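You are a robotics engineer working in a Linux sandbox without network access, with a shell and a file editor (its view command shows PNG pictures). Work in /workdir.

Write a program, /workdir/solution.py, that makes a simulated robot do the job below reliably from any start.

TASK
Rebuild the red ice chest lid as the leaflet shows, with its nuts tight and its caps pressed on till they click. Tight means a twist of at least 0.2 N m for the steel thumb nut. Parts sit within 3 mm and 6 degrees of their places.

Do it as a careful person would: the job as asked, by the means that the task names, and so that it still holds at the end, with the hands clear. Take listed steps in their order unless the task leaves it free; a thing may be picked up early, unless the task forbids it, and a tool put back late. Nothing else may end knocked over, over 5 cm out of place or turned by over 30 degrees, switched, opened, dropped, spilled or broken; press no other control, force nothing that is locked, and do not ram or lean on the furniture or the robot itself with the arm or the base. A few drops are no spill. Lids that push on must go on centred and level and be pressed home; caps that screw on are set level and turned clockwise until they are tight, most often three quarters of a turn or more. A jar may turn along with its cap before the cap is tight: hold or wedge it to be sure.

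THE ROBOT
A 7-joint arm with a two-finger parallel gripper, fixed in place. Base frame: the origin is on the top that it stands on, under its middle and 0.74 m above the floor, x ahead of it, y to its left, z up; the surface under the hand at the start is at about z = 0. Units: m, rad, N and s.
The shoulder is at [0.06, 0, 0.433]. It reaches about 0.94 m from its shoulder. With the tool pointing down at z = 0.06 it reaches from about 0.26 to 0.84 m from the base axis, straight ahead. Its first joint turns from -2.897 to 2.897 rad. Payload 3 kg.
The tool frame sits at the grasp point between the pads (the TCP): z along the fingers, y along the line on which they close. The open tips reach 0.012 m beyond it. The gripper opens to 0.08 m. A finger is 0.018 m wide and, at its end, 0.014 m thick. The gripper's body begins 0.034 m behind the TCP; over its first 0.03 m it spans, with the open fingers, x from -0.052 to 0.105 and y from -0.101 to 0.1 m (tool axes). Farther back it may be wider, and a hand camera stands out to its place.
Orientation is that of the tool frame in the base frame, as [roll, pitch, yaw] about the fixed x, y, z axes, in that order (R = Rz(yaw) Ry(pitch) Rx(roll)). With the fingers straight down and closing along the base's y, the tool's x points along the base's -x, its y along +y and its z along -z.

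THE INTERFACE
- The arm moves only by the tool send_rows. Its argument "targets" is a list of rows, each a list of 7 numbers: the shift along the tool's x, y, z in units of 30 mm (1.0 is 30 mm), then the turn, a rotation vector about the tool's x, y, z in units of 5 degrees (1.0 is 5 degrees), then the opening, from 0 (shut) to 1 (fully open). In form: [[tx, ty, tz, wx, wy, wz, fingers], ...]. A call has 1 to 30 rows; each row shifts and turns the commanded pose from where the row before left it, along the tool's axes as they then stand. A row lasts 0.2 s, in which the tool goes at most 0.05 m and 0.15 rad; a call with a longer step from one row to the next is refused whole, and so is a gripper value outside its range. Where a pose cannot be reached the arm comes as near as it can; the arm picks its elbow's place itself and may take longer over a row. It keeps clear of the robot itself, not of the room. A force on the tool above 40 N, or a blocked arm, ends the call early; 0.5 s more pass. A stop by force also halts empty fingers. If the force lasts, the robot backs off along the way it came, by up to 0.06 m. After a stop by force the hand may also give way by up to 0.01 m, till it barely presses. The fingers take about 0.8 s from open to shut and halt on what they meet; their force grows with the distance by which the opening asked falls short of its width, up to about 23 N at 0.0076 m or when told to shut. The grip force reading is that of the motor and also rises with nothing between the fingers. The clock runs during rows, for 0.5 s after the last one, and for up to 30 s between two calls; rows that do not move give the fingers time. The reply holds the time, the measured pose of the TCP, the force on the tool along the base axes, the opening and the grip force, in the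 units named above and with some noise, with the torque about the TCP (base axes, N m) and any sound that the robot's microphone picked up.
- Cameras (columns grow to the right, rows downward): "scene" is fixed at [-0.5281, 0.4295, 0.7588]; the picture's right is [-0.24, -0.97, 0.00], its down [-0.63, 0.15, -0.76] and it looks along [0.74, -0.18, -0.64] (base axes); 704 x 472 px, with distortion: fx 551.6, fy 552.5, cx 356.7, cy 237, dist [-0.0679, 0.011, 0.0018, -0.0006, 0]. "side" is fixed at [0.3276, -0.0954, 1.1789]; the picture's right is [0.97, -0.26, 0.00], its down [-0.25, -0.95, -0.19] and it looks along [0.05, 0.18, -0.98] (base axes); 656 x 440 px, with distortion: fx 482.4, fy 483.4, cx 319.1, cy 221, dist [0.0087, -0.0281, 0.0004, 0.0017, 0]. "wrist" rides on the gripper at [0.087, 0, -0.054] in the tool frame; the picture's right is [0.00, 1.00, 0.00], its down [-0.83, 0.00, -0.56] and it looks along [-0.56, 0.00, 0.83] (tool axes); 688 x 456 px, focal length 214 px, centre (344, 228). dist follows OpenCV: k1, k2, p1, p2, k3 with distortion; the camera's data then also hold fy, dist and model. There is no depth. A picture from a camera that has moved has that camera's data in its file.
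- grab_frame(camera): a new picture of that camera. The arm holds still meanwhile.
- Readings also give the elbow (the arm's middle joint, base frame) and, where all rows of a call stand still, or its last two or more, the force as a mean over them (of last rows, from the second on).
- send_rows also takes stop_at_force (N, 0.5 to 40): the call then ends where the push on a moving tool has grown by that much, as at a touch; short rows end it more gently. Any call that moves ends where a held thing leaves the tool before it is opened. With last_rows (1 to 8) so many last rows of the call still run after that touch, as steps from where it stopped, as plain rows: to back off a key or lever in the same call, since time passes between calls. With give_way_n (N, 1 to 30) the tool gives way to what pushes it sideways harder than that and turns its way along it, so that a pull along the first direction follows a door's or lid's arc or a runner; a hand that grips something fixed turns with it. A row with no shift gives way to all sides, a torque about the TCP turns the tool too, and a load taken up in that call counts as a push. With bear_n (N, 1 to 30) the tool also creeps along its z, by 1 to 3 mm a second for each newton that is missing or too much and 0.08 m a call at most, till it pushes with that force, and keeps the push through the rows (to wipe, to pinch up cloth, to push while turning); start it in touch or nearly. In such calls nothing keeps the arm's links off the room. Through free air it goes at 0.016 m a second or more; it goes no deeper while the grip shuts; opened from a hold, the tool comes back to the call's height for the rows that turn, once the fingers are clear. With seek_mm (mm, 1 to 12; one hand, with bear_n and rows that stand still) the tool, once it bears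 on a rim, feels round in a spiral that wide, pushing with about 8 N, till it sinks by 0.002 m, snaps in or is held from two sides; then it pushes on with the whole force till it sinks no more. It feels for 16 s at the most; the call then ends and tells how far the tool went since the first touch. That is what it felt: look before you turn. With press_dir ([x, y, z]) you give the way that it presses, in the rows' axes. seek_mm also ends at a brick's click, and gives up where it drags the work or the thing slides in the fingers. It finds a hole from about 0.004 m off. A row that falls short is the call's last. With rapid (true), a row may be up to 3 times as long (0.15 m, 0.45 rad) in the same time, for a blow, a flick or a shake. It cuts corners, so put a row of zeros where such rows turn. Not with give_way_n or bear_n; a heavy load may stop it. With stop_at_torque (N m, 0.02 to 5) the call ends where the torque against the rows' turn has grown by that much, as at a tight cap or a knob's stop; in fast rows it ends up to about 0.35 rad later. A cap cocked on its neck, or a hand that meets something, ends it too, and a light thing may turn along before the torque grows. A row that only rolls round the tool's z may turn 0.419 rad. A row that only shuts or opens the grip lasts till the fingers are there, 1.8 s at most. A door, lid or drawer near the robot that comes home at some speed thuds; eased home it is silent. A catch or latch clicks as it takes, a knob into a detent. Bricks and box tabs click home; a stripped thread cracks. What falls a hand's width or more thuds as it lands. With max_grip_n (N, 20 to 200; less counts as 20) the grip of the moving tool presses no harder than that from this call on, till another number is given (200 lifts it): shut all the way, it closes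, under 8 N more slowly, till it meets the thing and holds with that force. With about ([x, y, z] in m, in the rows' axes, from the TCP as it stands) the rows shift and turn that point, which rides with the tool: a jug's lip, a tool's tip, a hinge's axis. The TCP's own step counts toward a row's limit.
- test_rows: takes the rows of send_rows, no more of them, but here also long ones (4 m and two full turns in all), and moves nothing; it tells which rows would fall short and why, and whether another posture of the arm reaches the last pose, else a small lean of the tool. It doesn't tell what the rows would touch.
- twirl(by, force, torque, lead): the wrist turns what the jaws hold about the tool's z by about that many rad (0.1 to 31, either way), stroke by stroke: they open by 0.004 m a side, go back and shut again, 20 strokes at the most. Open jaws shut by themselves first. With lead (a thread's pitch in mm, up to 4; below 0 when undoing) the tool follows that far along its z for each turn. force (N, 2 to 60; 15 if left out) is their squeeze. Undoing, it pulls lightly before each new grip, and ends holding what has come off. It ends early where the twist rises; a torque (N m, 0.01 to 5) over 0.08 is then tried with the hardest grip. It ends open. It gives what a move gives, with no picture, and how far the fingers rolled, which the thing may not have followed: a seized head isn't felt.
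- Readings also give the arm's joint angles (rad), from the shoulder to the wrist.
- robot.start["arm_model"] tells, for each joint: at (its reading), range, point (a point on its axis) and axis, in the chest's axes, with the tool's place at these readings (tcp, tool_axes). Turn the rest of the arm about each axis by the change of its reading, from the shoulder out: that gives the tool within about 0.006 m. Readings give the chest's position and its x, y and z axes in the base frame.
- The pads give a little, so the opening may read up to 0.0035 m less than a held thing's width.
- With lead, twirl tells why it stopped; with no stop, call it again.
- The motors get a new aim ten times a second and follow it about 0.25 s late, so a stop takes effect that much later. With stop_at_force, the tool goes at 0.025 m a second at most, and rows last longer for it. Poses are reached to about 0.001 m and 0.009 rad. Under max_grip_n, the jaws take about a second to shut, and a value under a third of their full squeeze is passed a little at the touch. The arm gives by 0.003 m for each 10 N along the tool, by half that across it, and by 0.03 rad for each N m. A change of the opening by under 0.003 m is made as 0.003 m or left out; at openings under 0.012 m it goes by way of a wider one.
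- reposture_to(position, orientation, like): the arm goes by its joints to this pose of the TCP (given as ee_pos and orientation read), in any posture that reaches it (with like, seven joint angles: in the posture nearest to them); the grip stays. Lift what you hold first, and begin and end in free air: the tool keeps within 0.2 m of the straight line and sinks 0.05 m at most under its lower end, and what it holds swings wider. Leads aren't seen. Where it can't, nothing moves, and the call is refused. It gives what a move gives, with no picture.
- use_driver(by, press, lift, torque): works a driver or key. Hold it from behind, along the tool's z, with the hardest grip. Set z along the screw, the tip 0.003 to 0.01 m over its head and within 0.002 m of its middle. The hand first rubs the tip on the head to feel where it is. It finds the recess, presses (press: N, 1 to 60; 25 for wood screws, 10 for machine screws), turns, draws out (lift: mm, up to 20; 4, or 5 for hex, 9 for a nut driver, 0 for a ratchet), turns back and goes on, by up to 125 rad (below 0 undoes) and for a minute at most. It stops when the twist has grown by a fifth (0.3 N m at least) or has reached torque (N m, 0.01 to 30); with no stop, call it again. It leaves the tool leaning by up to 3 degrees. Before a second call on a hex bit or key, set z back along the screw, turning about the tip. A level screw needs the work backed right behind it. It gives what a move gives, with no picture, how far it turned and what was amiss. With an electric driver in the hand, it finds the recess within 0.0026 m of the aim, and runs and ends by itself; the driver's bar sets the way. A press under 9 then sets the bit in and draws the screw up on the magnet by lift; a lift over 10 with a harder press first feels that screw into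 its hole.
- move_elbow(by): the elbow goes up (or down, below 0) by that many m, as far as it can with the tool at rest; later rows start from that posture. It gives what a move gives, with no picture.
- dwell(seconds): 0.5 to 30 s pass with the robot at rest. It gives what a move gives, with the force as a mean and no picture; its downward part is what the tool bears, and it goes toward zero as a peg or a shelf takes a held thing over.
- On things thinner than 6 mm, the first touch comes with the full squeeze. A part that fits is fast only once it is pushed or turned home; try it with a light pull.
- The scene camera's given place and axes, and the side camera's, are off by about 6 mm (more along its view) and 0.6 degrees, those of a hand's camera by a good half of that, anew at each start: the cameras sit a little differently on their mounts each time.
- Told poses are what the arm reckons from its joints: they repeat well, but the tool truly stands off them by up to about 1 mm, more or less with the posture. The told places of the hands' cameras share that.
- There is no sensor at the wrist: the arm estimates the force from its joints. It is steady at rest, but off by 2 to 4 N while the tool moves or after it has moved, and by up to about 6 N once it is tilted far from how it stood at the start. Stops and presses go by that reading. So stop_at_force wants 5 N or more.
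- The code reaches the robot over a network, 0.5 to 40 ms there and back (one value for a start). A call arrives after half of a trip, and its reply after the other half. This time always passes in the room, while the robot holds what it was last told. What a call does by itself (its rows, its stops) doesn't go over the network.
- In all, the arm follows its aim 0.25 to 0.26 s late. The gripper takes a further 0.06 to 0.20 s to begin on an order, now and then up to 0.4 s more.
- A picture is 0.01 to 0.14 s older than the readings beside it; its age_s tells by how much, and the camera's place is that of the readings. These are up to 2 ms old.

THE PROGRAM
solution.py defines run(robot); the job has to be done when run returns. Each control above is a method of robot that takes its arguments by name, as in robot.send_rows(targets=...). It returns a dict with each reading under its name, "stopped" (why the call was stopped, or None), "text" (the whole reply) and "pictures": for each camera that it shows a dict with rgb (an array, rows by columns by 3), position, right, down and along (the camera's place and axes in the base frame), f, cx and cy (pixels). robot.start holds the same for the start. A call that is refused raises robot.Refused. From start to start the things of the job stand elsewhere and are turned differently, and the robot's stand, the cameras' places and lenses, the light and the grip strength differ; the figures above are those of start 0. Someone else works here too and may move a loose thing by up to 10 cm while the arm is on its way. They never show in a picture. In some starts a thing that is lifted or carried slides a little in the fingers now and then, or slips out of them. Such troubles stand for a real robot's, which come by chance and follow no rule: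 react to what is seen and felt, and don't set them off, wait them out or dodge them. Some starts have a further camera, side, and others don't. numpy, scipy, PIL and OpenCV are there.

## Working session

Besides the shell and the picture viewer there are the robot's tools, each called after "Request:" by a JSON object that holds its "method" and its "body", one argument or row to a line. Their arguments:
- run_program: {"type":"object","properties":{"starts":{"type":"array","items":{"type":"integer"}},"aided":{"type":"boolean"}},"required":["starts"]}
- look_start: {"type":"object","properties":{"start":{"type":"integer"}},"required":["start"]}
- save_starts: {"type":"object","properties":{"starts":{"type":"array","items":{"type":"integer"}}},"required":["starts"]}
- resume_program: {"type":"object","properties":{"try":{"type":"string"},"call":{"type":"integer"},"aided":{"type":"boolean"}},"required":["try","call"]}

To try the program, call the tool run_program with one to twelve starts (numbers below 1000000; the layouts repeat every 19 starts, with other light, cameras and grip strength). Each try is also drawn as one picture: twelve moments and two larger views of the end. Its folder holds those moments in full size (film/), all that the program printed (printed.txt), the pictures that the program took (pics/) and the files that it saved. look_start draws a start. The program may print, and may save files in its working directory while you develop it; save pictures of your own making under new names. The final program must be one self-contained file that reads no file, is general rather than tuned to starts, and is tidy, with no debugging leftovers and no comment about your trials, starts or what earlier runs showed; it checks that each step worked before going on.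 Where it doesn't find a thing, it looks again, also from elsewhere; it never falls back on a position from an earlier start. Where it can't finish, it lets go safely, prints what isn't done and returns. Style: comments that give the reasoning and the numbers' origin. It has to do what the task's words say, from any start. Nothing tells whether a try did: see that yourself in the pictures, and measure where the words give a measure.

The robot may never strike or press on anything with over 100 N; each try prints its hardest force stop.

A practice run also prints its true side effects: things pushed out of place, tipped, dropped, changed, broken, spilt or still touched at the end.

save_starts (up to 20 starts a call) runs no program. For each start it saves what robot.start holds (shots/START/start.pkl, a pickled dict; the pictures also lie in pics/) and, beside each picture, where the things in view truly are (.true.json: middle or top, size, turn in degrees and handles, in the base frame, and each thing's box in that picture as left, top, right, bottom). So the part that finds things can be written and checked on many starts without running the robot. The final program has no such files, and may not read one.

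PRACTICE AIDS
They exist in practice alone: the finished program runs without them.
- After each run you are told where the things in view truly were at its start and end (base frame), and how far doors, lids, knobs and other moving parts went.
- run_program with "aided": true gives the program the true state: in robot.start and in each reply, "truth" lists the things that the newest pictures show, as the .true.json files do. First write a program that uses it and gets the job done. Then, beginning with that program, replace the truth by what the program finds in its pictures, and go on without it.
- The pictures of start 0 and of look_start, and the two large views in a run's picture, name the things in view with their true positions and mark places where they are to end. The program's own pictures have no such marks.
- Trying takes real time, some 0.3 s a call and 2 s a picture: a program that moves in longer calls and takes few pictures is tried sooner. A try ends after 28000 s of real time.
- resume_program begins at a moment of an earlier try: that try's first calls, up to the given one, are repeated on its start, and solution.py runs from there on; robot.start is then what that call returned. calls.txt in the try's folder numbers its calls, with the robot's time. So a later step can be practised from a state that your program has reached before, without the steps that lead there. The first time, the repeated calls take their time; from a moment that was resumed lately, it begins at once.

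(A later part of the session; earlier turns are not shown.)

```bash
cd /workdir; cat dev/src/45_finding.py dev/src/50_bench.py
```

```text
@dataclass(eq=False)
class Part:
    kind: str
    pose: np.ndarray
    merit: float = 0.0   # how well it matched its pattern, 0 to 1

    def box(self, pad=0.0):
        return SHAPES[self.kind].box(self.pose, pad)


class Plan:
    """A stretch of table seen from above, merged from several views.

    Each view is thrown onto the levels of a part's top and bottom. What is not wood on both, in
    most views, is a footprint; gloss and knots in the wood move from view to view and drop out.
    """

    CELL = 2 * MM

    def __init__(self, views, frame, low, high, deck_colour, screens):
        """`screens` are boxes that may stand between the cameras and the table."""
        self.views, self.frame, self.low, self.deck_colour = views, frame, np.array(low), deck_colour
        x, y = np.meshgrid(*[np.arange(a, b, self.CELL) for a, b in zip(low, high)])
        self.ground = carry(frame, np.stack([x, y, 0 * x], -1))
        self.free = np.ones(x.shape, np.uint8)
        self.masks, self.weights = [view.table_mask(screens) for view in views], []
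        for view in views:   # near and steep views count most
            distance = np.linalg.norm(self.ground - view.eye, axis=-1)
            self.weights.append((view.eye[2] / distance ** 2) ** 2 * (distance < 0.55))

    def exclude(self, box):
        paint(self.free, (carry(inverse(self.frame), box.corners())[:, :2] - self.low) / self.CELL, 0)

    def merge(self, images, levels):
        """The weighted mean over the views of the least value on the levels; 0.25 where unseen."""
        total, weight = 0.25e-3, 1e-3
        for view, image, mask, share in zip(self.views, images, self.masks, self.weights):
            pixels = [view.project(self.ground + (0, 0, z)) for z in levels]
            share = share * np.min([sample(mask, place) for place in pixels], 0)
            total = total + share * np.min([sample(image, place) for place in pixels], 0)
            weight = weight + share
        return (total / weight).astype(np.float32)

    def footprints(self, kind):
        red, green, blue = self.deck_colour
        if "foam" in kind:   # log(blue / red) lies 0.6 above the deck's on foam, and below it on wood
            likeness = [(view.blueness - np.log(blue / red) - 0.1) / 0.2 for view in self.views]
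        else:                # log(red / green) lies 0.3 (gloss) to 0.6 above the deck's on wood
            likeness = [(np.log(red / green) + 0.28 - view.redness) / 0.16 for view in self.views]
        return self.merge([np.clip(image, 0, 1).astype(np.float32) for image in likeness], LEVELS[kind])

    def pattern(self, kind, yaw):
        """A footprint (sum 1) with a 6 mm ring round it (sum -1)."""
        shape = SHAPES[kind]
        half = int(shape.radius / self.CELL) + 6
        fine = np.zeros((4 * (2 * half + 1),) * 2, np.uint8)
        for solid in shape.solids:
            paint(fine, 4 * (carry(turn(z=yaw), solid.corners)[:, :2] / self.CELL + half) + 1.5, 1)
        ring = cv2.dilate(fine, cv2.getStructuringElement(cv2.MORPH_ELLIPSE, (25, 25))) - fine
        inside, ring = (cv2.resize(image.astype(np.float32), None, fx=0.25, fy=0.25, interpolation=cv2.INTER_AREA)
                        for image in (fine, ring))
        return inside / inside.sum() - ring / ring.sum()

    def match(self, kind, yaws):
        """For each cell the best score of the kind's pattern, and its turn."""
        image = self.footprints(kind) * self.free
        scores = np.array([cv2.filter2D(image, -1, self.pattern(kind, yaw), borderType=cv2.BORDER_REPLICATE)
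                           for yaw in yaws])
        return scores.max(0), yaws[scores.argmax(0)]

    def best(self, kind, scores, yaws):
        cell = np.unravel_index((scores * self.free).argmax(), scores.shape)
        x, y = self.low + np.array(cell[::-1]) * self.CELL
        return Part(kind, self.frame @ level(x, y, yaws[cell]), scores[cell] * self.free[cell])

    def parts(self):
        """All that looks like a part. Large ones go first, as a small pattern also fits their corners."""
        found = []
        for rivals in RIVALS:
            step = (3 if rivals == ("liner",) else 7.5) * DEG
            matches = {kind: self.match(kind, np.arange(0, PERIOD[kind] + 0.01, step)) for kind in rivals}
            while True:
                part = max((self.best(kind, *matches[kind]) for kind in rivals), key=lambda part: part.merit)
                if part.merit < 0.42:   # real parts score 0.55 to 0.9
                    break
                found.append(part)
                self.exclude(part.box(3 * MM))
        return found


# ---------------------------------------------------------------------------
# What stands where, and the looks that find it out.
# ---------------------------------------------------------------------------

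LEAFLET_LEAN = turn(x=60 * DEG)
LEAFLET_SIZE = (0.21, 0.306)   # half its width, and its length up the slope


class Bench:
    """The state of the workplace. Its frame is the nest's, with y pointing away from the robot."""

    CELL = 5 * MM
    LINE = np.arange(-0.9, 0.9, CELL)   # the cells' places along either axis

    def __init__(self):
        self.frame = None
        self.nest = None       # the shell's pose between its cleats
        self.shell = None
        self.leaflet = None    # the middle of its lower edge
        self.wood = None       # the cells that have been seen as bare table
        self.bounds = None     # how far the table has been seen to reach: right, near, far
        self.loose = []        # parts on the table
        self.mounted = []      # parts on the shell, with poses in the shell's frame
        self.phantoms = []     # what looked like a part from afar, but not from close by

    def discard(self, part):
        self.loose.remove(part)
        self.phantoms.append(part)

    def settle(self, shell, views, paleness):
        """Begin the bench anew from the shell's pose."""
        self.nest = self.shell = self.frame = shell
        if carry(inverse(shell), [(*AXIS, 0)])[0, 1] > 0:
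            self.frame = shell @ turn(z=np.pi)
        self.wood = None
        self.see_table(views, paleness)

    def wood_in(self, view, paleness):
        """The cells that a view shows as wood, which is much redder than the pale things."""
        x, y = np.meshgrid(self.LINE, self.LINE)
        pixels = view.project(carry(self.frame, np.stack([x, y, 0 * x], -1)))
        wood = sample(view.redness * view.clear, pixels) > paleness + 0.28
        return binary_erosion(wood, iterations=1 + int(view.doubt / self.CELL))

    def see_table(self, views, paleness):
        """Extend the table's known bounds by the rows and columns that hold 10 cm of wood."""
        self.wood = np.any([self.wood_in(view, paleness) for view in views]
                           + [self.wood] * (self.wood is not None), 0)
        self.bounds = []
        for axis, side in ((0, 1), (1, -1), (1, 1)):
            lacking = (self.wood.sum(axis) * self.CELL < 0.1) & (side * self.LINE > 0.3)
            self.bounds.append(side * np.abs(self.LINE[lacking]).min(initial=0.9))

    def is_bare(self, point, radius):
        """Whether the table has been seen all round a point."""
        column, row = (carry(inverse(self.frame), [point])[0, :2] - self.LINE[0]) / self.CELL
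        side = 2 * int(radius / self.CELL) + 1
        return cv2.getRectSubPix(self.wood.astype(np.float32), (side, side), (column, row)).mean() > 0.6

    def furniture(self):
        """What the arm keeps off besides the job: walls, leaflets and the neighbouring job.

        Walls stand where the table ends, behind and to the right. Until the leaflet
        has been seen it may be 8 cm along and 3 cm across from its place behind the nest. The
        neighbouring job fills the table from 0.4 m left of the nest's middle on.
        """
        right, _, far = self.bounds
        behind, (half, length) = self.frame @ shift(y=0.236), LEAFLET_SIZE
        stand, along, across = (behind, 0.08, 0.03) if self.leaflet is None else (self.leaflet, 0, 0)
        return [Box((-half - along, 0, -0.2), (half + along, length, across), stand @ LEAFLET_LEAN, 8 * MM),
                Box((-0.8, 0, -0.2), (-0.29, length, 0.015), behind @ LEAFLET_LEAN),
                Box((-1.2, -0.15, 0), (-0.4, 0.3, 0.045), self.frame),
                Box((-1.2, -0.15, 0), (-0.46, 0.3, 0.2), self.frame),
                Box((-2, far, 0), (2, 2, 2), self.frame, 5 * MM),
                Box((right, -2, 0), (2, 2, 2), self.frame, 5 * MM)]

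    def cleats(self):
        """The four strips of the nest, 12 mm high."""
        ends = [((-45, 99, 0), (45, 114, 12)), ((149, -38, 0), (164, 38, 12))]
        return [Box(np.array(low) * MM, np.array(high) * MM, self.nest @ turn(z=yaw))
                for (low, high), yaw in product(ends, (0, np.pi))]

    def shell_boxes(self):
        boxes = [Box(SHELL_SIZE * (-1, -1, 0), SHELL_SIZE, self.shell)]
        boxes += [Box((*xy, DECK), (*xy, STUD_TOP - 3 * MM), self.shell, 3 * MM) for xy in (*STUDS, *POSTS)]
        return boxes + self.mounted_boxes()

    def mounted_boxes(self):
        return [Box(solid.corners.min(0), solid.corners.max(0), self.shell @ part.pose)
                for part in self.mounted for solid in SHAPES[part.kind].solids]

    def obstacles(self, but=None):
        if self.shell is None:
            return []
        loose = [part.box(2 * MM) for part in self.loose if part is not but]
        return self.furniture() + self.cleats() + self.shell_boxes() + loose

    def shell_edges(self, view, pose):
        """The deck's rim and the rims of its empty pockets, as far as they show."""
        rows = np.concatenate([RIM] + POCKET_RIMS)
        cover = [Box(-box.half, box.half, box.frame, 2 * MM) for box in self.mounted_boxes()]
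        return rows[view.shows(carry(pose, rows[:, 0]), STAND + cover)]

    def find_leaflet(self, views, deck_colour):
        """Place the leaflet by its footprint, then more closely by the edges of its white sheet."""
        plan = Plan(views, self.frame, (-0.34, 0.16), (0.32, 0.46), deck_colour, STAND)
        found = plan.best("leaflet", *plan.match("leaflet", np.arange(-6, 7) * DEG))
        half, length = LEAFLET_SIZE
        rows = along_outline(oblong(-half, half, 0, length), 0, 0.012)[0] @ LEAFLET_LEAN[:3, :3].T
        rows = rows[rows[:, 0, 2] < 0.12]
        near = [view for view in views if apart(view.pose, found.pose) < 0.5]
        fit = EdgeFit(near, lambda view, pose: rows[view.shows(carry(pose, rows[:, 0]), STAND)],
                      found.pose, (0.04, 0.005, 0, 0, 0, 1.5 * DEG), bright=True)
        if fit.count > 30 and apart(fit.pose, self.frame @ shift(y=0.236)) < 0.1:
            self.leaflet = fit.pose
        found.pose, found.merit = fit.pose, fit.support
        return found

    def parts_in(self, views, deck_colour, low=None, high=None):
        """The parts that the views show on the table, or on a stretch of it."""
        right, near, far = self.bounds
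        low = np.maximum((-0.39, near), (-1, -1) if low is None else low)
        high = np.minimum((right, far), (1, 1) if high is None else high)
        screens = STAND + self.furniture() + self.shell_boxes()[:1] + self.mounted_boxes()
        plan = Plan(views, self.frame, low, high, deck_colour, screens)
        for box in self.cleats() + self.shell_boxes()[:1] + self.mounted_boxes():
            plan.exclude(box)
        parts = plan.parts()
        for part, phantom in product(parts, self.phantoms):
            if apart(part.pose, phantom.pose) < 8 * MM:
                part.merit /= 2
        return parts


class Eyes:
    """Aims the hand camera and keeps the bench up to date."""

    def __init__(self, arm, bench):
        self.arm, self.bench = arm, bench
        self.lens = Camera(arm.robot.start["pictures"]["wrist"])   # in the tool frame
        self.lens.pose = inverse(arm.pose) @ self.lens.pose
        self.mount = np.eye(4)
        self.deck_colour = np.array([125.0, 110.0, 90.0])   # beige; measured once the shell is found

    @property
    def paleness(self):
        return np.log(self.deck_colour[0] / self.deck_colour[1])

    def snap(self, held=()):
        picture = self.arm.robot.grab_frame(camera="wrist")["pictures"]["wrist"]
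        return View(picture, self.mount, past_hand(self.lens, self.arm.opening, held), doubt=0.0)

    def aims(self, target, distances, tilts=(0, 20, -20, 40), rows=(130, 210)):
        """Tool poses that show the target in the picture's middle column, from all sides."""
        poses = []
        for distance, tilt, row, yaw in product(distances, tilts, rows, np.arange(0, 360, 30)):
            ray = self.lens.pose[:3, :3] @ unit(np.array([0, (row - self.lens.centre[1]) / self.lens.focal[1], 1]))
            poses.append(shift(*target) @ turn(z=yaw * DEG) @ DOWN @ turn(y=tilt * DEG)
                         @ shift(*-(self.lens.eye + distance * ray)))
        return np.array(poses)

    def sharpness(self, poses, points):
        """For each tool pose and each point on a level face, the pixels to a millimetre; 0 if unseen."""
        clear = cv2.erode(past_hand(self.lens, self.arm.opening), np.ones((25, 25), np.uint8), borderValue=0)
        local = carry(np.linalg.inv(poses), points)
        seen = sample(clear, self.lens.project(local)) > 0
        eyes = carry(poses, [self.lens.eye])[:, 0]
        for box in STAND + (self.bench.furniture() if self.bench.shell is not None else []):
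            seen &= ~box.hides(eyes[:, None], points)
        distance = np.linalg.norm(points - eyes[:, None], axis=-1)
        steep = np.maximum(eyes[:, None, 2] - points[:, 2], 0) / distance
        return seen * self.lens.focal[0] * MM / distance * np.sqrt(steep)

    def look(self, poses, worth):
        """Take a picture from the worthiest of the poses that the arm can take with 12 mm to spare."""
        boxes = [Box(-box.half, box.half, box.frame, box.pad + 0.012) for box in self.bench.obstacles()]
        usable = (worth > 0) & (self.arm.hand_gap(poses, self.arm.opening, boxes, self.arm.load) > 6 * MM)
        order = [i for i in np.argsort(-worth) if usable[i]]
        for first in range(0, min(len(order), 320), 16):
            batch = order[first:first + 16]
            postures, costs = self.arm.postures(poses[batch][:, None], self.arm.opening, boxes, self.arm.load)
            gain = worth[batch] / worth[order[0]] - 0.15 * costs
            for k in [k for k in np.argsort(-gain) if np.isfinite(costs[k])][:3]:
                try:
                    self.arm.travel(poses[batch[k]], postures[k])
                except Trouble:
                    continue
                return self.snap()
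        return None

    def look_anew(self, target, points, distance, before):
        """A picture of the points round a target, from another side than the views `before`."""
        poses = self.aims(target, (distance, distance + 0.04))
        worth = np.minimum(self.sharpness(poses, points), 1.2).mean(1)
        for view in before:
            turned = wrap(np.array([heading(pose) for pose in poses]) - heading(self.tool_of(view)))
            worth *= np.clip(np.abs(turned), 0.1, 1.3)
        return self.look(poses, worth)

    def tool_of(self, view):
        return view.told @ inverse(self.lens.pose)

    # -- the shell --

    def find_shell(self):
        """Guess from the first pictures; where that misleads, add some from high above and guess again."""
        pictures = self.arm.robot.start["pictures"]
        views = [View(picture, clear=past_hand(self.lens, WIDE) if camera == "wrist" else None)
                 for camera, picture in pictures.items()]
        inward = np.append(AXIS + unit(self.arm.pose[:2, 3] - AXIS) * 0.33, 0.38)
        for again in range(3):
            for guess in shell_guesses(views)[:1 + again]:
                if self.study_shell(guess, views):
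                    return
            for yaw in np.arange(again * 45, 360, 90) * DEG:
                poses = np.array([shift(*inward) @ turn(z=yaw + more) @ DOWN for more in (0, 0.3, -0.3)])
                views += filter(None, [self.look(poses, np.ones(3))])
        raise Trouble("the lid shell was not found")

    def study_shell(self, guess, views):
        """Look at the shell from five sides, which also calibrates the camera's mount."""
        bench, matches, close, taken = self.bench, [], [], []
        bench.settle(guess, views, self.paleness)
        rims = np.concatenate([RIM[::4]] + [rim[::4] for rim in POCKET_RIMS])[:, 0]
        for distance in (0.26, 0.17, 0.15, 0.17, 0.15):
            view = self.look_anew((*bench.shell[:2, 3], DECK), carry(bench.shell, rims), distance, taken)
            if view is None:
                continue
            taken.append(view)
            # Before the first calibration the camera's distance is uncertain too: try three.
            starts = [(0, (8 * MM, 8 * MM, 4 * MM, 0.005, 0.005, 2 * DEG))] if matches else [
                (z, (0.025, 0.025, 4 * MM, 0.005, 0.005, 5 * DEG)) for z in (-7 * MM, 0, 7 * MM)]
            fit = max((EdgeFit([view], bench.shell_edges, shift(z=z) @ bench.shell, spread, bright=True)
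                       for z, spread in starts), key=lambda fit: fit.support)
            note("study", round(fit.support, 2), fit.count)
            if fit.support < 0.7 or fit.count < 60:
                views.append(view)
                if not matches:
                    return False
                continue
            matches += fit.matches
            close.append(view)
            self.mount, bench.shell = calibrate(matches, self.mount, bench.shell)
            for view in close:
                view.pose = view.told @ self.mount
            bench.settle(bench.shell, views + close, self.paleness)
        if len(close) < 3:
            return False
        bench.nest = bench.shell = self.hinge_side_out(close)
        self.views = close
        ribs = carry(bench.shell, lattice((-0.059, 0, 0.059), np.linspace(-0.06, 0.06, 7), (DECK,)))
        self.deck_colour = np.median([colour for view in close for colour in
                                      sample(view.rgb, view.project(ribs)[None])[0][view.shows(ribs, STAND)]], axis=0)
        return True

    def hinge_side_out(self, views):
        """Turn the shell's frame half round if its studs and pins stand where plain deck should be."""
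        patch = lattice(np.arange(-5, 6) * MM, np.arange(-5, 6) * MM, (DECK,))
        marks = [(x + pin, y, 0) for (x, y), pin in product(STUDS, (-18 * MM, 0, 18 * MM))]
        roughness = []
        for pose in (self.bench.shell, self.bench.shell @ turn(z=np.pi)):
            patches = [(view, carry(pose, patch + mark)) for view, mark in product(views, marks)]
            greens = [sample(view.rgb, view.project(points)[None])[0, :, 1] for view, points in patches
                      if view.shows(points, STAND).all()]
            roughness.append(np.median([green.std() / green.mean() for green in greens] or [0]))
        return self.bench.shell @ turn(z=np.pi * (roughness[1] > roughness[0]))

    # -- the table --

    def table_points(self, cell):
        """Points of the table, between the neighbouring job and the walls, that the arm might reach."""
        right, near, far = self.bench.bounds
        points = carry(self.bench.frame, lattice(np.arange(-0.36, right - 0.02, cell),
                                                 np.arange(near + 0.02, far - 0.02, cell), (0.01,)))
        taken = np.any([box.distance(points) < 0 for box in STAND + self.bench.furniture() + self.bench.shell_boxes()], 0)
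        return points[~taken & (np.linalg.norm(points[:, :2] - AXIS, axis=1) < 0.95)]

    def cover(self, views, enough=0.5):
        """Add pictures until they show all of the table with `enough` pixels to a millimetre."""
        points = self.table_points(0.04)
        poses = np.concatenate([self.aims(target, (0.3,), (0, -20, 30), (170,))[k % 2::2]
                                for k, target in enumerate(self.table_points(0.12))])
        poses = poses[self.arm.hand_gap(poses, self.arm.opening, self.bench.obstacles()) > 0.02]
        covers, wanted = self.sharpness(poses, points) > enough, np.ones(len(points), bool)
        while len(views) < 24:
            for view in views:
                wanted &= self.sharpness(self.tool_of(view)[None], points)[0] < 0.95 * enough
            worth = (covers & wanted).sum(1).astype(float)
            view = self.look(poses, worth * (worth >= 2))
            if view is None:
                break
            views.append(view)
            self.bench.see_table([view], self.paleness)

    def survey(self, views):
        """List all loose parts. Once the leaflet is placed, more of the table is known to be open."""
        self.cover(views)
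        if self.bench.leaflet is None:
            self.bench.find_leaflet(views, self.deck_colour)
            self.cover(views)
        self.bench.loose = self.bench.parts_in(views, self.deck_colour)
        note("survey", len(views), [(p.kind, p.pose[:2, 3].round(3).tolist(), round(float(p.merit), 2)) for p in self.bench.loose])

    def search(self, place, radius=0.13):
        """List anew the parts round a place; by default as far as someone may have moved one."""
        bench, views = self.bench, []
        points = self.table_points(0.02)
        points = points[np.linalg.norm(points[:, :2] - place[:2], axis=1) < radius]
        for distance in (0.22, 0.22, 0.18):
            views += filter(None, [self.look_anew((*place[:2], 0), points, distance, views)])
        middle = carry(inverse(bench.frame), [place])[0, :2]
        found = bench.parts_in(views, self.deck_colour, middle - radius - 0.16, middle + radius + 0.16)

        def near(part):
            return np.linalg.norm(part.pose[:2, 3] - place[:2]) < radius

        bench.loose = [part for part in bench.loose if not near(part)] + [part for part in found if near(part)]
        note("search", place, len(views), [(p.kind, p.pose[:2, 3].round(3).tolist(), round(float(p.merit), 2)) for p in found if near(p)])
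```

```bash
cd /workdir; cat dev/src/60_hands.py dev/src/70_job.py
```

```text
# ---------------------------------------------------------------------------
# Picking parts up and setting them down.
# ---------------------------------------------------------------------------

@dataclass(eq=False)
class Grip:
    pose: np.ndarray    # the tool in the part's frame
    axis: np.ndarray    # the normal of the gripped faces, in the part's frame
    width: float
    span: float         # the width that the open fingers have to straddle
    price: float        # 0 for the best; under 1 for upright ones
    style: tuple        # the same for grips that differ only by a turn about a round part


def grip_at(x, y, tips, yaw, width, price, tilt=0, roll=0):
    """A grip whose lowest fingertip corner is `tips` above the part's underside (mm and degrees)."""
    attitude = turn(z=yaw * DEG) @ DOWN @ turn(y=tilt * DEG) @ turn(x=roll * DEG)
    span = (width + 30 * abs(np.sin(roll * DEG))) * MM
    lowest = carry(attitude, lattice((-FINGER, FINGER), (-span / 2 - 0.02, span / 2 + 0.02), (TIP,)))[:, 2].min()
    price += (1 + abs(tilt) / 40 + abs(roll) / 12) * bool(tilt or roll)
    return Grip(shift(x * MM, y * MM, tips * MM - lowest) @ attitude, turn(z=yaw * DEG)[:3, 1], width * MM, span, price,
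                (tips, tilt, roll))


def grips_for(kind):
    """Upright grips first. Leaning ones reach beside the stand, the leaflet or at full stretch."""
    tilts, across, along = (0, 15, -15, 30, 43), (90, -90), (0, 180)
    if "foam" in kind:
        # 12 mm of the block between the pads, which is as much as will stand proud of the deck.
        reach = 20 if kind == "long foam" else 10
        grips = [grip_at(0, y, 17, yaw, 41, abs(y) / 60, tilt)
                 for y, yaw, tilt in product((0, -reach, reach), across, tilts)]
        grips += [grip_at(0, y, 2, yaw, 41, abs(y) / 60, tilt, roll)
                  for y, yaw, tilt, roll in product((0, -reach, reach), across, (0, 25), (-15, 15, -25, 25))]
        if kind == "short foam":
            grips += [grip_at(0, 0, 17, yaw, 64, 0.3, tilt) for yaw, tilt in product(along, tilts)]
        return grips
    if kind in ("hinge", "latch"):
        # By the ends of the row of holes, so that a push on the stud cannot tip the plate.
        length, side = (50, 1) if kind == "hinge" else (52, -1)
        grips = [grip_at(0, side * y, 1.5, yaw, length, y / 12, tilt) for y, yaw, tilt in product((1, 9), across, tilts)]
        crosswise = ((0, 3.5, 33), (-18, 9, 44), (18, 9, 44)) if kind == "hinge" else ((0, -11, 48),)
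        return grips + [grip_at(x, y, 1.5, yaw, width, 1.5, tilt)
                        for (x, y, width), yaw, tilt in product(crosswise, along, tilts)]
    if kind == "liner":
        return [grip_at(x, 0, 16.5, yaw, 17.4, abs(x) / 30, tilt) for x, yaw, tilt in product((0, -15, 15), along, tilts)]
    # At 9 mm the fingertips stay above the latch's hook beside a nut, and the liner's back beside a cap.
    return [grip_at(0, 0, 9, yaw, 24 if kind == "nut" else 17.5, 0, tilt) for yaw, tilt in product(range(0, 360, 15), tilts)]


def in_hand(part_pose, tool, grip):
    """The part's pose in the tool frame once the pads have centred it and lie flat on it."""
    pose = inverse(tool) @ part_pose
    middle, axis = carry(pose, [grip.pose[:3, 3]])[0], pose[:3, :3] @ grip.axis
    swing = np.cross(axis, (0, np.sign(axis[1]), 0))
    swing = unit(swing) * np.arcsin(np.linalg.norm(swing))
    return shift(middle[0], 0, middle[2]) @ turn(*swing) @ shift(*-middle) @ pose


def part_edges(kind, screens=()):
    """For EdgeFit: the edges of a part that show in a view."""
    def edges(view, pose):
        rows = SHAPES[kind].edges(carry(inverse(pose), [view.eye])[0])
        return rows[view.shows(carry(pose, rows[:, 0]), screens)]
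    return edges


def fit_part(views, kind, pose, doubt, screens=()):
    """Fit a part that lies flat within `doubt` of a pose."""
    swing = min(10 * DEG, doubt / SHAPES[kind].radius) if PERIOD[kind] else 0
    return EdgeFit(views, part_edges(kind, STAND + list(screens)), pose, (doubt, doubt, 0, 0, 0, swing))


class Hands:
    """Takes and leaves parts, and knows what is held."""

    HOVER = 0.075   # this far back from a grip, the part is in the middle of the hand's picture
    TOUCH = 6       # N; the force reading wanders by up to 4 N while the arm moves

    def __init__(self, arm, bench, eyes):
        self.arm, self.bench, self.eyes = arm, bench, eyes
        self.held = None     # a Part whose pose is in the tool frame
        self.grip = None

    def hold(self, part):
        self.held, self.arm.load = part, NOTHING
        if part is not None:
            box = part.box()
            axes = [np.linspace(-half, half, 2 + int(half / 0.008)) for half in box.half - 3 * MM]
            centres = carry(box.frame, lattice(*axes))
            self.arm.load = np.c_[centres, np.full(len(centres), 4 * MM)]

    def feels(self, kind, grip):
        """Whether the shut fingers have the part: hard ones stop them, foam pushes back with 2 N."""
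        if "foam" in kind:
            return self.arm.reading["gripper_force"] > 0.8 and self.arm.opening < grip.width + 2 * MM
        return abs(self.arm.opening + 1 * MM - grip.width) < 4 * MM

    def carefully(self, stopped):
        if stopped or not self.feels(self.held.kind, self.grip):
            raise Trouble(f"a move with the {self.held.kind} went wrong: {stopped or 'it left the fingers'}")

    # -- picking --

    def plan_pick(self, part, grips):
        """The cheapest way to one of the grips as (cost, grip, opening, hover pose, posture), or None."""
        boxes, best = self.bench.obstacles(but=part), None
        for level_of_price in sorted({int(grip.price) for grip in grips}):
            for room, penalty in ((14 * MM, 0), (6 * MM, 0.5)):
                for span in {grip.span for grip in grips if int(grip.price) == level_of_price}:
                    some = [grip for grip in grips if int(grip.price) == level_of_price and grip.span == span]
                    opening = min(WIDE, span + room)
                    ways = [[part.pose @ grip.pose @ shift(z=-back) for back in (self.HOVER, 0.03, 0)] for grip in some]
                    postures, costs = self.arm.postures(ways, opening, boxes)
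                    gaps = self.arm.hand_gap(np.array(ways)[:, -1], opening, boxes, table=False)
                    costs += penalty + np.array([grip.price for grip in some]) + 100 * np.maximum(0, 0.008 - gaps)
                    k = costs.argmin()
                    if np.isfinite(costs[k]) and (best is None or costs[k] < best[0]):
                        best = (costs[k], some[k], opening, ways[k][0], postures[k])
                if best:
                    return best
        return None

    def inspect(self, part, view):
        """Measure a part in a close view, and try the kinds that it may have been taken for."""
        rivals = next(group for group in RIVALS if part.kind in group)
        ways = (0, np.pi) if PERIOD[part.kind] > np.pi else (0,)
        middle = part.box().frame
        fits = {(kind, way): fit_part([view], kind, middle @ turn(z=way) @ inverse(SHAPES[kind].box(np.eye(4)).frame)
                                      @ shift(z=SHAPES[kind].height / 2 - SHAPES[part.kind].height / 2), 6 * MM)
                for kind, way in product(rivals, ways)}
        (kind, _), fit = max(fits.items(), key=lambda item: item[1].support)
        note("inspect", part.kind, {k: (round(f.support, 2), f.count) for k, f in fits.items()}, (fit.pose[:3, 3] - part.pose[:3, 3]) / MM)
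        if fit.support < 0.45 or fit.count < 15:
            self.bench.discard(part)
            raise Missing(f"the {part.kind} is not where it was seen", part.pose)
        part.kind, part.pose, part.merit = kind, fit.pose, 1.0

    def pick(self, part, plan):
        """Look once more from above the part, take it and lift it. Gives whether it was as planned."""
        arm, (_, grip, opening, hover, posture) = self.arm, plan
        arm.set_fingers(opening)
        arm.travel(hover, posture)
        kind, pose = part.kind, part.pose
        self.inspect(part, self.eyes.snap())
        goal = part.pose @ grip.pose
        if (part.kind != kind or differ(part.pose, pose) > 0.04
                or arm.hand_gap(goal[None], opening, self.bench.obstacles(but=part))[0] < -1.5 * MM):
            return False
        stopped = arm.move(goal @ shift(z=-0.025)) or arm.move(goal, stop_at_force=self.TOUCH)
        if stopped and np.linalg.norm(arm.pose[:3, 3] - goal[:3, 3]) > 2 * MM:
            raise Missing(f"the fingers met something on the way down to the {kind}", part.pose)
        # Hard parts get the full grip; foam is only pinched, so that it keeps its shape.
        arm.set_fingers(grip.width - 5 * MM if "foam" in kind else 0)
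        if not self.feels(kind, grip):
            width = arm.opening
            arm.set_fingers(opening)
            raise Missing(f"the fingers closed to {width / MM:.0f} mm on the {kind}", part.pose)
        self.bench.loose.remove(part)
        self.grip = grip
        self.hold(Part(kind, in_hand(part.pose, arm.pose, grip)))
        self.eyes.snap() #DEV
        self.carefully(arm.move(shift(z=4 * MM) @ arm.aim, shift(z=4 * MM) @ arm.aim @ shift(z=-0.05)))
        return True

    # -- setting down --

    def plan_place(self, places, held_pose, opening, height):
        """The cheapest of several poses for the held part as (cost, pose, hover pose, posture), or None."""
        ways = [[shift(z=up) @ place @ inverse(held_pose) for up in (height, 0)] for place in places]
        postures, costs = self.arm.postures(ways, opening, self.bench.obstacles())
        k = costs.argmin()
        return (costs[k], places[k], ways[k][0], postures[k]) if np.isfinite(costs[k]) else None

    def let_go(self, room=6 * MM, rise=0.05):
        """Open a little and draw back along the fingers."""
        self.arm.set_fingers(self.grip.width + room)
        self.hold(None)
        self.arm.move(self.arm.aim @ shift(z=-rise))

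    def put_aside(self):
        """Set the held part down on the nearest free spot where an upright hand has room for it."""
        arm, bench, kind = self.arm, self.bench, self.held.kind
        radius = SHAPES[kind].radius
        spots = self.eyes.table_points(0.03) * (1, 1, 0)
        room = np.min([box.distance(spots + (0, 0, 0.01)) for box in bench.obstacles()], 0)
        cramped = np.min([box.distance(spots + (0, 0, 0.08)) for box in bench.furniture() + STAND], 0)
        reach = np.linalg.norm(spots[:, :2] - AXIS, axis=1)
        price = (np.linalg.norm(spots[:, :2] - arm.pose[:2, 3], axis=1) + 10 * np.maximum(0, radius + 0.03 - room)
                 + 10 * np.maximum(0, 0.125 - cramped) + 10 * np.maximum(0, np.abs(reach - 0.48) - 0.18))
        upright = [grip for grip in grips_for(kind) if grip.price < 1]
        for k in [k for k in np.argsort(price) if room[k] > radius + 0.008 and bench.is_bare(spots[k], radius)][:12]:
            places = [level(*spots[k, :2], yaw) for yaw in np.arange(0, 360, 30) * DEG]
            plan = self.plan_place(places, self.held.pose, self.grip.width + 8 * MM, 0.05)
            if plan and self.plan_pick(Part(kind, plan[1]), upright):
                _, place, hover, posture = plan
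                arm.travel(hover, posture)
                arm.move(shift(z=-1 * MM) @ place @ inverse(self.held.pose), stop_at_force=self.TOUCH)
                self.carefully(None)
                bench.loose.append(Part(kind, place, 1.0))
                return self.let_go(8 * MM)
        raise Trouble(f"no free spot for the {kind}")


# ---------------------------------------------------------------------------
# The leaflet's steps.
# ---------------------------------------------------------------------------

PLATE_TOP = DECK + 8 * MM    # of a hinge leaf or the latch catch on the deck
FLANGE_TOP = DECK + 4 * MM   # of the liner's ends
PITCH = 1 * MM               # of the studs' thread
THREAD = 5.7 * MM            # a nut that rests on its stud has this far to go

# The leaflet's order, with each part's seat in the shell's frame.
STEPS = ([Part("long foam" if length > 0.08 else "short foam", shift(x, 0, POCKET_FLOOR)) for x, length in POCKETS]
         + [Part(kind, shift(*stud, DECK)) for kind, stud in zip(("hinge", "hinge", "latch"), STUDS)]
         + [Part("nut", shift(*stud, PLATE_TOP)) for stud in STUDS]
         + [Part("liner", shift(z=DECK))]
         + [Part("cap", shift(*post, FLANGE_TOP)) for post in POSTS])
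# Foam and caps are let go this far above their seats, and then pressed home with the fingertips.
SHORT_OF_SEAT = {"long foam": 3.5 * MM, "short foam": 3.5 * MM, "cap": 3 * MM}


class Job:
    def __init__(self, robot):
        self.bench = Bench()
        self.arm = Arm(robot, self.bench.obstacles)
        self.eyes = Eyes(self.arm, self.bench)
        self.hands = Hands(self.arm, self.bench, self.eyes)

    def look_round(self):
        self.eyes.find_shell()
        self.eyes.survey(self.eyes.views)

    # -- planning --

    def places(self, seat):
        """The poses in which a part may be let go at its seat."""
        pose = self.bench.shell @ seat.pose @ shift(z=SHORT_OF_SEAT.get(seat.kind, 0))
        return [pose @ turn(z=yaw) for yaw in np.arange(0, 2 * np.pi - 0.01, PERIOD[seat.kind] or 15 * DEG)]

    def plan_mount(self, seat, held_pose, grip):
        return self.hands.plan_place(self.places(seat), held_pose, grip.width + 5 * MM, 0.05)

    def fitting(self, seat, grips):
        """Those grips from which the seat can be reached. Only an upright hand can turn a nut."""
        known = {}
        for grip in grips:
            key = grip if PERIOD[seat.kind] else grip.style
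            if key not in known:
                known[key] = (seat.kind != "nut" or grip.price < 1) and self.plan_mount(seat, inverse(grip.pose), grip)
        return [grip for grip in grips if known[grip if PERIOD[seat.kind] else grip.style]]

    def candidates(self, kind):
        """The likeliest parts of a kind; failing those, unchecked ones that may have been taken amiss."""
        bench, rivals = self.bench, next(group for group in RIVALS if kind in group)
        parts = sorted([part for part in bench.loose if part.kind == kind], key=lambda part: -part.merit)
        parts = parts[:NEEDED[kind] - sum(part.kind == kind for part in bench.mounted)]
        return parts or [part for part in bench.loose if part.kind in rivals and part.merit < 1]

    # -- fetching --

    def fetch(self, seat):
        """Get a part for the seat into the hand, in a grip from which it can be mounted."""
        hands, fitting = self.hands, self.fitting(seat, grips_for(seat.kind))
        for _ in range(8):
            parts = self.candidates(seat.kind)
            if not parts:
                raise Missing(f"no {seat.kind} is known")
            plans = [(plan, part) for part in parts if part.kind == seat.kind and (plan := hands.plan_pick(part, fitting))]
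            plans = plans or [(plan, part) for part in parts if (plan := hands.plan_pick(part, grips_for(part.kind)))]
            if not plans:
                raise Trouble(f"no {seat.kind} can be reached")
            plan, part = min(plans, key=lambda item: item[0][0])
            if part.kind != seat.kind:
                self.arm.travel(*plan[3:])
                hands.inspect(part, self.eyes.snap())
            elif hands.pick(part, plan):
                if plan[1] in fitting:
                    return
                hands.put_aside()
        raise Trouble(f"the {seat.kind} could not be taken")

    # -- mounting --

    def follow_shell(self, view):
        """The shell has a millimetre of play, so it is measured anew in each close view."""
        bench = self.bench
        fit = EdgeFit([view], bench.shell_edges, bench.shell, (1.5 * MM, 1.5 * MM, 0.5 * MM, 0, 0, 0.7 * DEG), bright=True)
        note("shell", round(fit.support, 2), fit.count, fit.change * fit.spread / MM, fit.doubt / MM)
        if fit.support > 0.7 and fit.count > 20:
            bench.shell = shift(z=-fit.pose[2, 3]) @ fit.pose

    def line_up(self, seat):
        """Bring the held part over its seat. Gives the tool's pose in which it is to be let go."""
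        arm, bench, hands = self.arm, self.bench, self.hands
        plan = self.plan_mount(seat, hands.held.pose, hands.grip)
        if plan is None:
            raise Trouble(f"the {seat.kind}'s seat is out of reach")
        _, place, hover, posture = plan
        place = inverse(bench.shell) @ place
        arm.travel(hover, posture)
        hands.carefully(None)
        self.follow_shell(self.eyes.snap([carry(hands.held.pose, solid.corners) for solid in SHAPES[seat.kind].solids]))
        return bench.shell @ place @ inverse(hands.held.pose)

    def lower(self, goal, first_touch, beyond=1.5 * MM):
        """Go down from just above the height of the first touch; gives how far above `goal` it ends."""
        arm = self.arm
        self.hands.carefully(arm.move(shift(z=first_touch + 4 * MM) @ goal, step=0.015))
        arm.move(shift(z=-beyond) @ goal, step=0.003, stop_at_force=Hands.TOUCH)
        self.hands.carefully(None)
        note("down", (arm.pose[:3, 3] - goal[:3, 3]) / MM, Rotation.from_matrix((inverse(goal) @ arm.pose)[:3, :3]).as_rotvec() / DEG)
        return arm.pose[2, 3] - goal[2, 3]

    def feel_home(self, goal, force):
        """Feel round in a spiral until the part sinks; gives how far above `goal` it ends."""
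        arm = self.arm
        arm.call("send_rows", targets=[[0] * 6 + [arm.fingers / WIDE]] * 5, bear_n=force, seek_mm=3,
                 press_dir=(-arm.pose[2, :3]).tolist())
        arm.aim = arm.pose
        self.hands.carefully(None)
        note("felt", (arm.pose[:3, 3] - goal[:3, 3]) / MM)
        return arm.pose[2, 3] - goal[2, 3]

    def press(self, top, force, beyond, opening=0.0):
        """Press on a point with the fingertips; gives how far above it they end."""
        arm = self.arm
        lowest = np.array([-FINGER * np.clip(arm.aim[2, 0] / 0.1, -1, 1), 0, TIP])
        goal = shift(*(top - carry(arm.aim, [lowest])[0])) @ arm.aim
        arm.set_fingers(opening)
        arm.move(shift(z=8 * MM) @ goal)
        arm.move(shift(z=-beyond) @ goal, step=0.002, stop_at_force=force)
        note("pressed", (arm.pose[:3, 3] - goal[:3, 3]) / MM)
        return arm.pose[2, 3] - goal[2, 3]

    def turning_room(self, goal, opening):
        """How far the hand can roll back and forth round a nut, 290 degrees in all at most."""
        arm, step, ends = self.arm, 10 * DEG, []
        for way in (-1, 1):
            angles = way * step * np.arange(1, 31)
            poses = np.array([goal @ turn(z=angle) for angle in angles])
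            count = np.argmin(np.append(arm.hand_gap(poses, opening, self.bench.obstacles()) > 0, False))
            low, high = 0, count + 1   # the robot knows best where its joints and its body stop it
            while high - low > 1:
                middle = count if high > count else (low + high) // 2
                low, high = (middle, high) if arm.can_roll(way * (middle + 0.5) * step) else (low, middle)
            ends.append(way * low * step)
        excess = max(0, ends[1] - ends[0] - 290 * DEG)
        return ends[0] + excess / 2, ends[1] - excess / 2

    def screw_down(self, goal):
        """Turn the nut stroke by stroke until the twist at the wrist shows that it is tight."""
        arm, hands = self.arm, self.hands
        opening, start = hands.grip.width + 8 * MM, arm.aim
        hands.hold(None)
        arm.set_fingers(opening)
        back, forth = self.turning_room(goal, opening)
        note("room", back / DEG, forth / DEG)
        if forth - back < 25 * DEG:
            raise Trouble("the hand has no room to turn the nut")
        angle, turns = 0.0, 0.0

        def roll_to(target, sink=0.0, **options):
            nonlocal angle
            stopped = arm.roll(target - angle, sink, **options)
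            if stopped:   # rows turn one way only, so the angle lies between the two ends
                low = min(angle, target) - 0.3
                target = low + (heading(inverse(start) @ arm.aim) - low) % (2 * np.pi)
            angle = target
            return stopped

        for least in (THREAD / PITCH + 1, THREAD / PITCH + 2.5, THREAD / PITCH + 4):
            for _ in range(100):
                arm.set_fingers(opening)
                roll_to(back, arm.aim[2, 3] - goal[2, 3] - max(THREAD - turns * PITCH, 1 * MM))
                arm.set_fingers(0)
                if abs(arm.opening - hands.grip.width) > 4 * MM:
                    raise Missing("the nut came off its stud", goal)
                before = angle
                stopped = roll_to(forth, stop_at_torque=0.3)
                turns += (angle - before) / (2 * np.pi)
                if turns > least or (stopped and turns > least - 1.7):
                    break
            arm.set_fingers(opening)
            roll_to((back + forth) / 2)
            arm.call("twirl", by=0.4, force=25, torque=0.21, lead=PITCH / MM)
            arm.aim, arm.fingers = arm.pose, arm.opening
            angle += wrap(heading(inverse(start) @ arm.aim) - angle)
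            note("turns", turns)
            if arm.heard("rose to the torque"):
                return
        say("a nut did not show its twist")

    def install(self, seat):
        arm, hands = self.arm, self.hands
        goal = self.line_up(seat)
        top = carry(self.bench.shell @ seat.pose, [(0, 0, SHAPES[seat.kind].height)])[0]
        if "foam" in seat.kind:
            self.lower(goal, 14.5 * MM, 0)
            hands.let_go(4 * MM, 0.02)
            self.press(top, Hands.TOUCH, 2 * MM, 0.02)
        elif seat.kind == "nut":
            if self.lower(goal, 9 * MM) > THREAD + 1.5 * MM:
                self.feel_home(goal, 8)
            self.screw_down(goal)
        elif seat.kind == "cap":
            if self.lower(goal, 6 * MM, 0) > 2 * MM:
                self.feel_home(goal, 8)
            hands.let_go(5 * MM, 0.02)
            self.press(top, 25, 10 * MM)
        else:
            if self.lower(goal, 17 * MM) > 1.5 * MM and self.feel_home(goal, 10) > 8 * MM:
                raise Trouble(f"the {seat.kind} did not go onto its pins")
            hands.let_go(rise=0.02)
        arm.move(shift(z=0.02) @ arm.aim, shift(z=0.02) @ arm.aim @ shift(z=-0.035))
        self.bench.mounted.append(seat)
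        view = self.eyes.snap()
        self.follow_shell(view)
        pose = self.bench.shell @ seat.pose
        fit = fit_part([view], seat.kind, pose, 3 * MM)
        note("verify", seat.kind, round(fit.support, 2), fit.count, (inverse(pose) @ fit.pose)[:2, 3] / MM, heading(inverse(pose) @ fit.pose) / DEG)

    def recover(self, trouble):
        """Get the hand free and empty, and look for whatever has gone astray."""
        arm, hands, lost = self.arm, self.hands, getattr(trouble, "place", None)
        if hands.held and not hands.feels(hands.held.kind, hands.grip):
            lost = arm.pose @ hands.held.pose
            hands.hold(None)
        if arm.pose[2, 3] < 0.1:
            arm.move(arm.aim @ shift(z=-0.05))
        if hands.held:
            hands.put_aside()
        elif lost is not None:
            arm.set_fingers(WIDE)
            self.eyes.search(lost[:3, 3])
        elif isinstance(trouble, Missing):
            arm.set_fingers(WIDE)
            self.eyes.survey([])

    def mount(self, seat):
        trouble = None
        for _ in range(8):
            try:
                if trouble:
                    self.recover(trouble)
                self.fetch(seat)
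                return self.install(seat)
            except Trouble as caught:
                trouble = caught
                say(f"{trouble}; trying again")
        raise trouble
```

```bash
cd /workdir; cat dev/tail_log.py dev/tail_run.py dev/lg.sh dev/t_feas.py dev/data.py dev/pp.py dev/show.py; ls dev; ls runs
```

```text
class Logged:
    """Development only."""
    PLAIN = ("t", "ee_pos", "orientation", "force", "mean force", "ft_torque", "opening", "gripper_force", "joint angles", "elbow", "chest position", "chest axes", "joints allow a turn about the tool's z of")
    def __init__(self, robot):
        self.r = robot; self.start = robot.start; self.Refused = robot.Refused; self.n = 0
        self.f = open("log.txt", "w"); self.pics = []; self.last = robot.start; self.truth = robot.start.get("truth")
        global say, LOG, note
        np.set_printoptions(suppress=True, precision=2, linewidth=200)
        note = lambda *w: self.note('#', *w)
        LOG = self
        def say(*w):
            print(*w); self.note("## ", *w)
    def note(self, *w):
        print(*w, file=self.f, flush=True)
    def __getattr__(self, name):
        def call(**k):
            self.n += 1
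            short = {a: (np.round(np.sum(b, 0)[:6] * [30, 30, 30, 5, 5, 5], 1).tolist() + [round(b[-1][6] * 80, 1), len(b)] if a == "targets" else np.round(b, 3).tolist() if isinstance(b, (list, float)) else b) for a, b in k.items() if a not in ("like", "orientation")}
            try:
                r = getattr(self.r, name)(**k)
            except self.Refused as e:
                self.note(self.n, name, k if name == "reposture_to" else short, "REFUSED", e); raise
            if name == "grab_frame":
                self.truth = r.get("truth"); self.note(self.n, name, "pic", len(self.pics))
                self.pics.append(dict(n=self.n, truth=self.truth, reading={a: self.last[a] for a in ("ee_pos", "orientation", "opening")}, held=(lambda h: h and (h.kind, h.pose))(self.__dict__.get("job") and self.job.hands.held), shell=self.__dict__.get("job") and self.job.bench.shell))
            elif "ee_pos" in r:
                self.last = r
                extra = " | ".join(l for l in r["text"].split("\n") if l and l.split(":")[0] not in self.PLAIN)
                self.note(self.n, f"t{r['t']:.0f}", name, *short.values(), "->", r["ee_pos"], "F", r.get("mean force", r["force"]), "T", r["ft_torque"], "op", r["opening"], r["gripper_force"], *(["q", np.round(r["joint angles"], 2).tolist()] if name == "reposture_to" else []), "<<" + extra + ">>" if extra else "")
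            else:
                self.note(self.n, name, *short.values(), r["text"][:200])
            job = self.__dict__.get("job")
            if job and job.hands.held and r.get("truth") and "ee_pos" in r:
                held = job.hands.held
                T = shift(*r["ee_pos"]); T[:3, :3] = Rotation.from_euler("xyz", r["orientation"]).as_matrix()
                c = (T @ held.box().frame)[:3, 3]
                ts = [t for t in r["truth"] if held.kind.split()[0] in t["name"]]
                if ts:
                    t = min(ts, key=lambda t: np.linalg.norm(t["centre"] - c))
                    self.note("   inhand", (T[:3, :3].T @ (t["centre"] - c) / MM).round(1), "yaw", round(wrap(t["yaw"] * DEG - heading(T @ held.pose), np.pi) / DEG, 1), "tilt", t["tilt"])
            return r
        return call
def run(robot):
    import pickle, time, traceback
    robot = Logged(robot); job = Job(robot); robot.job = job
    def dump(name):
        pickle.dump(dict(pics=robot.pics, mount=job.eyes.mount, shell=job.bench.shell, deck=job.eyes.deck_colour, lens=job.eyes.lens.pose), open(name, "wb"))
    try:
        job.look_round()
        for seat in STEPS:
            note("=====", seat.kind, round(time.process_time()))
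            job.mount(seat)
            for t in robot.truth or []:
                c = carry(inverse(job.bench.shell @ seat.pose), [t["centre"]])[0]
                if np.linalg.norm(c) < 0.03 and seat.kind.split()[0] in t["name"]: note("TRUTH", t["name"], c / MM, t["yaw"], t["tilt"], t["foot_top_z"])
        say("ALL DONE")
    except Trouble as e:
        say("GAVE UP", e)
    finally:
        dump("state.pkl")
#!/bin/bash
# lg.sh run from to : shows calls from..to of a log
python3 - "$@" <<'P'
import sys,re
run,a,b=sys.argv[1],int(sys.argv[2]),int(sys.argv[3]); n=0
for l in open(f'/workdir/runs/{run}/log.txt'):
    m=re.match(r'(\d+) ',l)
    if m: n=int(m.group(1))
    if a<=n<=b:
        l=re.sub(r'-?\d+\.\d{5,}(e-\d+)?', lambda m: '%.3f'%float(m.group()), l.rstrip())
        l=l.replace("the commanded pose now lies on the row's line, as far along as the tool got","").replace("the force on the tool changed by as much as was asked","FORCE").replace("the commanded pose is now the measured one","").replace("send_rows","rows").replace("reposture_to","repo").replace(", ",",")
        print(l[:260])
P
from data import *
class R:
    class Refused(Exception): pass
def world(n,pose):
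    r=R(); r.start=pickle.load(open(f'/workdir/shots/{n}/start.pkl','rb'))
    job=Job(r); b=job.bench; b.frame=b.nest=b.shell=level(pose[0],pose[1],pose[2]*DEG); b.bounds=[0.62,-0.375,0.43]; b.leaflet=b.frame@shift(y=0.237)
    return job
LAY={0:(0.21,0.26,0),1:(0.39,-0.26,180),2:(0.438,-0.071,-45),8:(0.403,-0.035,-45),10:(0.26,-0.31,-90),18:(0.26,-0.26,-90),3:(0.01,0.26,0),5:(0.19,0.177,-45),6:(0.26,0.09,-90),7:(0.26,-0.01,-90)}
if __name__=='__main__':
  for n,pose in LAY.items():
    job=world(n,pose); print('layout',n,pose)
    for seat in STEPS:
        grips=grips_for(seat.kind)
        if not PERIOD[seat.kind]:
            out=[]
            for tilt in (0,15,-15,30,43):
                g=grip_at(0,0,9 if seat.kind=='nut' else 5,0,24,0,tilt)
                ways=[[shift(z=up)@job.bench.shell@seat.pose@turn(z=a*DEG)@g.pose for up in (0.02,0)] for a in range(0,360,10)]
                q,c=job.arm.postures(ways,0.033 if seat.kind=='nut' else 0.024,job.bench.obstacles())
                out.append(f"{tilt}:"+''.join('#' if np.isfinite(x) else '.' for x in c))
                if np.isfinite(c).all(): break
            print('  ',seat.kind,' '.join(out))
        else:
            ok=[g for g in grips if job.plan_mount(seat,inverse(g.pose),g)]
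            print('  ',seat.kind,len(ok),'of',len(grips),'best price',min([g.price for g in ok],default=None))
        job.bench.mounted.append(seat)
import sys,pickle,glob,time; sys.path.insert(0,'/workdir/dev')
from sol import *
from cam import save,load
np.set_printoptions(suppress=True,precision=2,linewidth=170)
KIND={'long foam block':'long foam','short foam block':'short foam','lid liner':'liner','hinge leaf':'hinge','latch catch':'latch','steel thumb nut':'nut','press cap':'cap'}
def survey(run):
    d=pickle.load(open(run+'/survey.pkl','rb')); V=[]; T={}
    for p,tr,op,pose in d['log']:
        lens=Camera(p); lens.pose=d['lens']; V.append(View(p,d['mount'],past_hand(lens,op),0))
        for t in tr or []: T[(t['name'],tuple(np.round(t['centre'],2)))]=t
    d['views']=V; d['truth']=list(T.values())
    b=Bench(); b.settle(d['shell'],V,np.log(d['deck'][0]/d['deck'][1])); d['bench']=b
    return d
def tool_pose(r):
    T=shift(*r['ee_pos']); T[:3,:3]=Rotation.from_euler('xyz',r['orientation']).as_matrix(); return T
class Run:
    def __init__(s,name):
        s.dir='/workdir/runs/'+name; s.name=name; s.d=pickle.load(open(s.dir+'/state.pkl','rb')); s.pics=s.d['pics']
        s.files=sorted(glob.glob(s.dir+'/pics/*_wrist.png'),key=lambda f:int(f.split('/')[-1].split('_')[0]))[1:]
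        s.mount=s.d['mount']; s.deck=s.d['deck']
    def view(s,k,held=()):
        p=load(s.files[k]); lens=Camera(p); lens.pose=s.d['lens']
        return View(p,s.mount,past_hand(lens,s.pics[k]['reading']['opening'],held),0)
    def tool(s,k): return tool_pose(s.pics[k]['reading'])
    def truth(s,k): return [t for t in s.pics[k]['truth'] or [] if t['name'] in KIND]
def true_pose(t):
    kind=KIND[t['name']]; b=SHAPES[kind].box(np.eye(4))
    return shift(*t['centre'][:2],t['foot_top_z'][0])@turn(z=t['yaw']*DEG)@shift(-b.frame[0,3],-b.frame[1,3],0)
import sys,glob
from mont import mont
out,cols,scale=sys.argv[1],int(sys.argv[2]),float(sys.argv[3]); fs=[]
for a in sys.argv[4:]:
    if '_' in a: F=sorted(glob.glob(f'/workdir/runs/{a}/pics/*_wrist.png'),key=lambda f:int(f.split('/')[-1].split('_')[0]))[1:]
    else: fs.append(F[int(a)])
mont(fs,out,cols,scale)
from data import *
def overlay(view,shape,pose,size=60,zoom=5,draw=True,gamma=0.6):
    rows=shape.edges(carry(inverse(pose),[view.eye])[0]); px=view.project(carry(pose,rows[:,0]))
    c=np.rint((px.max(0)+px.min(0))/2).astype(int); o=c-size//2
    M=np.array([[zoom,0,-o[0]*zoom],[0,zoom,-o[1]*zoom]],float)
    im=cv2.warpAffine(view.rgb,M,(size*zoom,size*zoom),flags=cv2.INTER_CUBIC); im=(255*np.clip(im/min(255,np.percentile(im,99.5)),0,1)**gamma).astype(np.uint8)
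    if draw:
        for p in (px-o)*zoom: cv2.circle(im,tuple(np.rint(p).astype(int)),1,(0,255,0),-1)
    return im
def part_edges(shape):
    def edges(view,pose):
        rows=shape.edges(carry(inverse(pose),[view.eye])[0]); return rows[view.shows(carry(pose,rows[:,0]))]
    return edges
base0.py
build.sh
cam.py
coarse0.py
data.py
fit0.py
inhand.py
lg.sh
m1.py
m2.py
m3.py
mont.py
pp.py
show.py
sol.py
src
t_cal.py
t_carve.py
t_close.py
t_det.py
t_dims.py
t_feas.py
t_foam.py
t_held.py
tail_log.py
tail_run.py
tail_survey.py
twist.py
wallview.py
x.py
x_cap.py
x_carry.py
x_nut.py
002_start17
003_start17
004_start17
005_start17
006_start7
007_start1
008_start17
008_start3
009_start3
010_start19
010_start20
010_start21
010_start22
010_start24
010_start25
010_start26
010_start27
011_start17
012_start17
013_start17
014_start17
015_start17
016_start29
017_start29
017_start38
017_start39
017_start40
017_start42
017_start46
017_start49
017_start56
018_start46
019_start46
```

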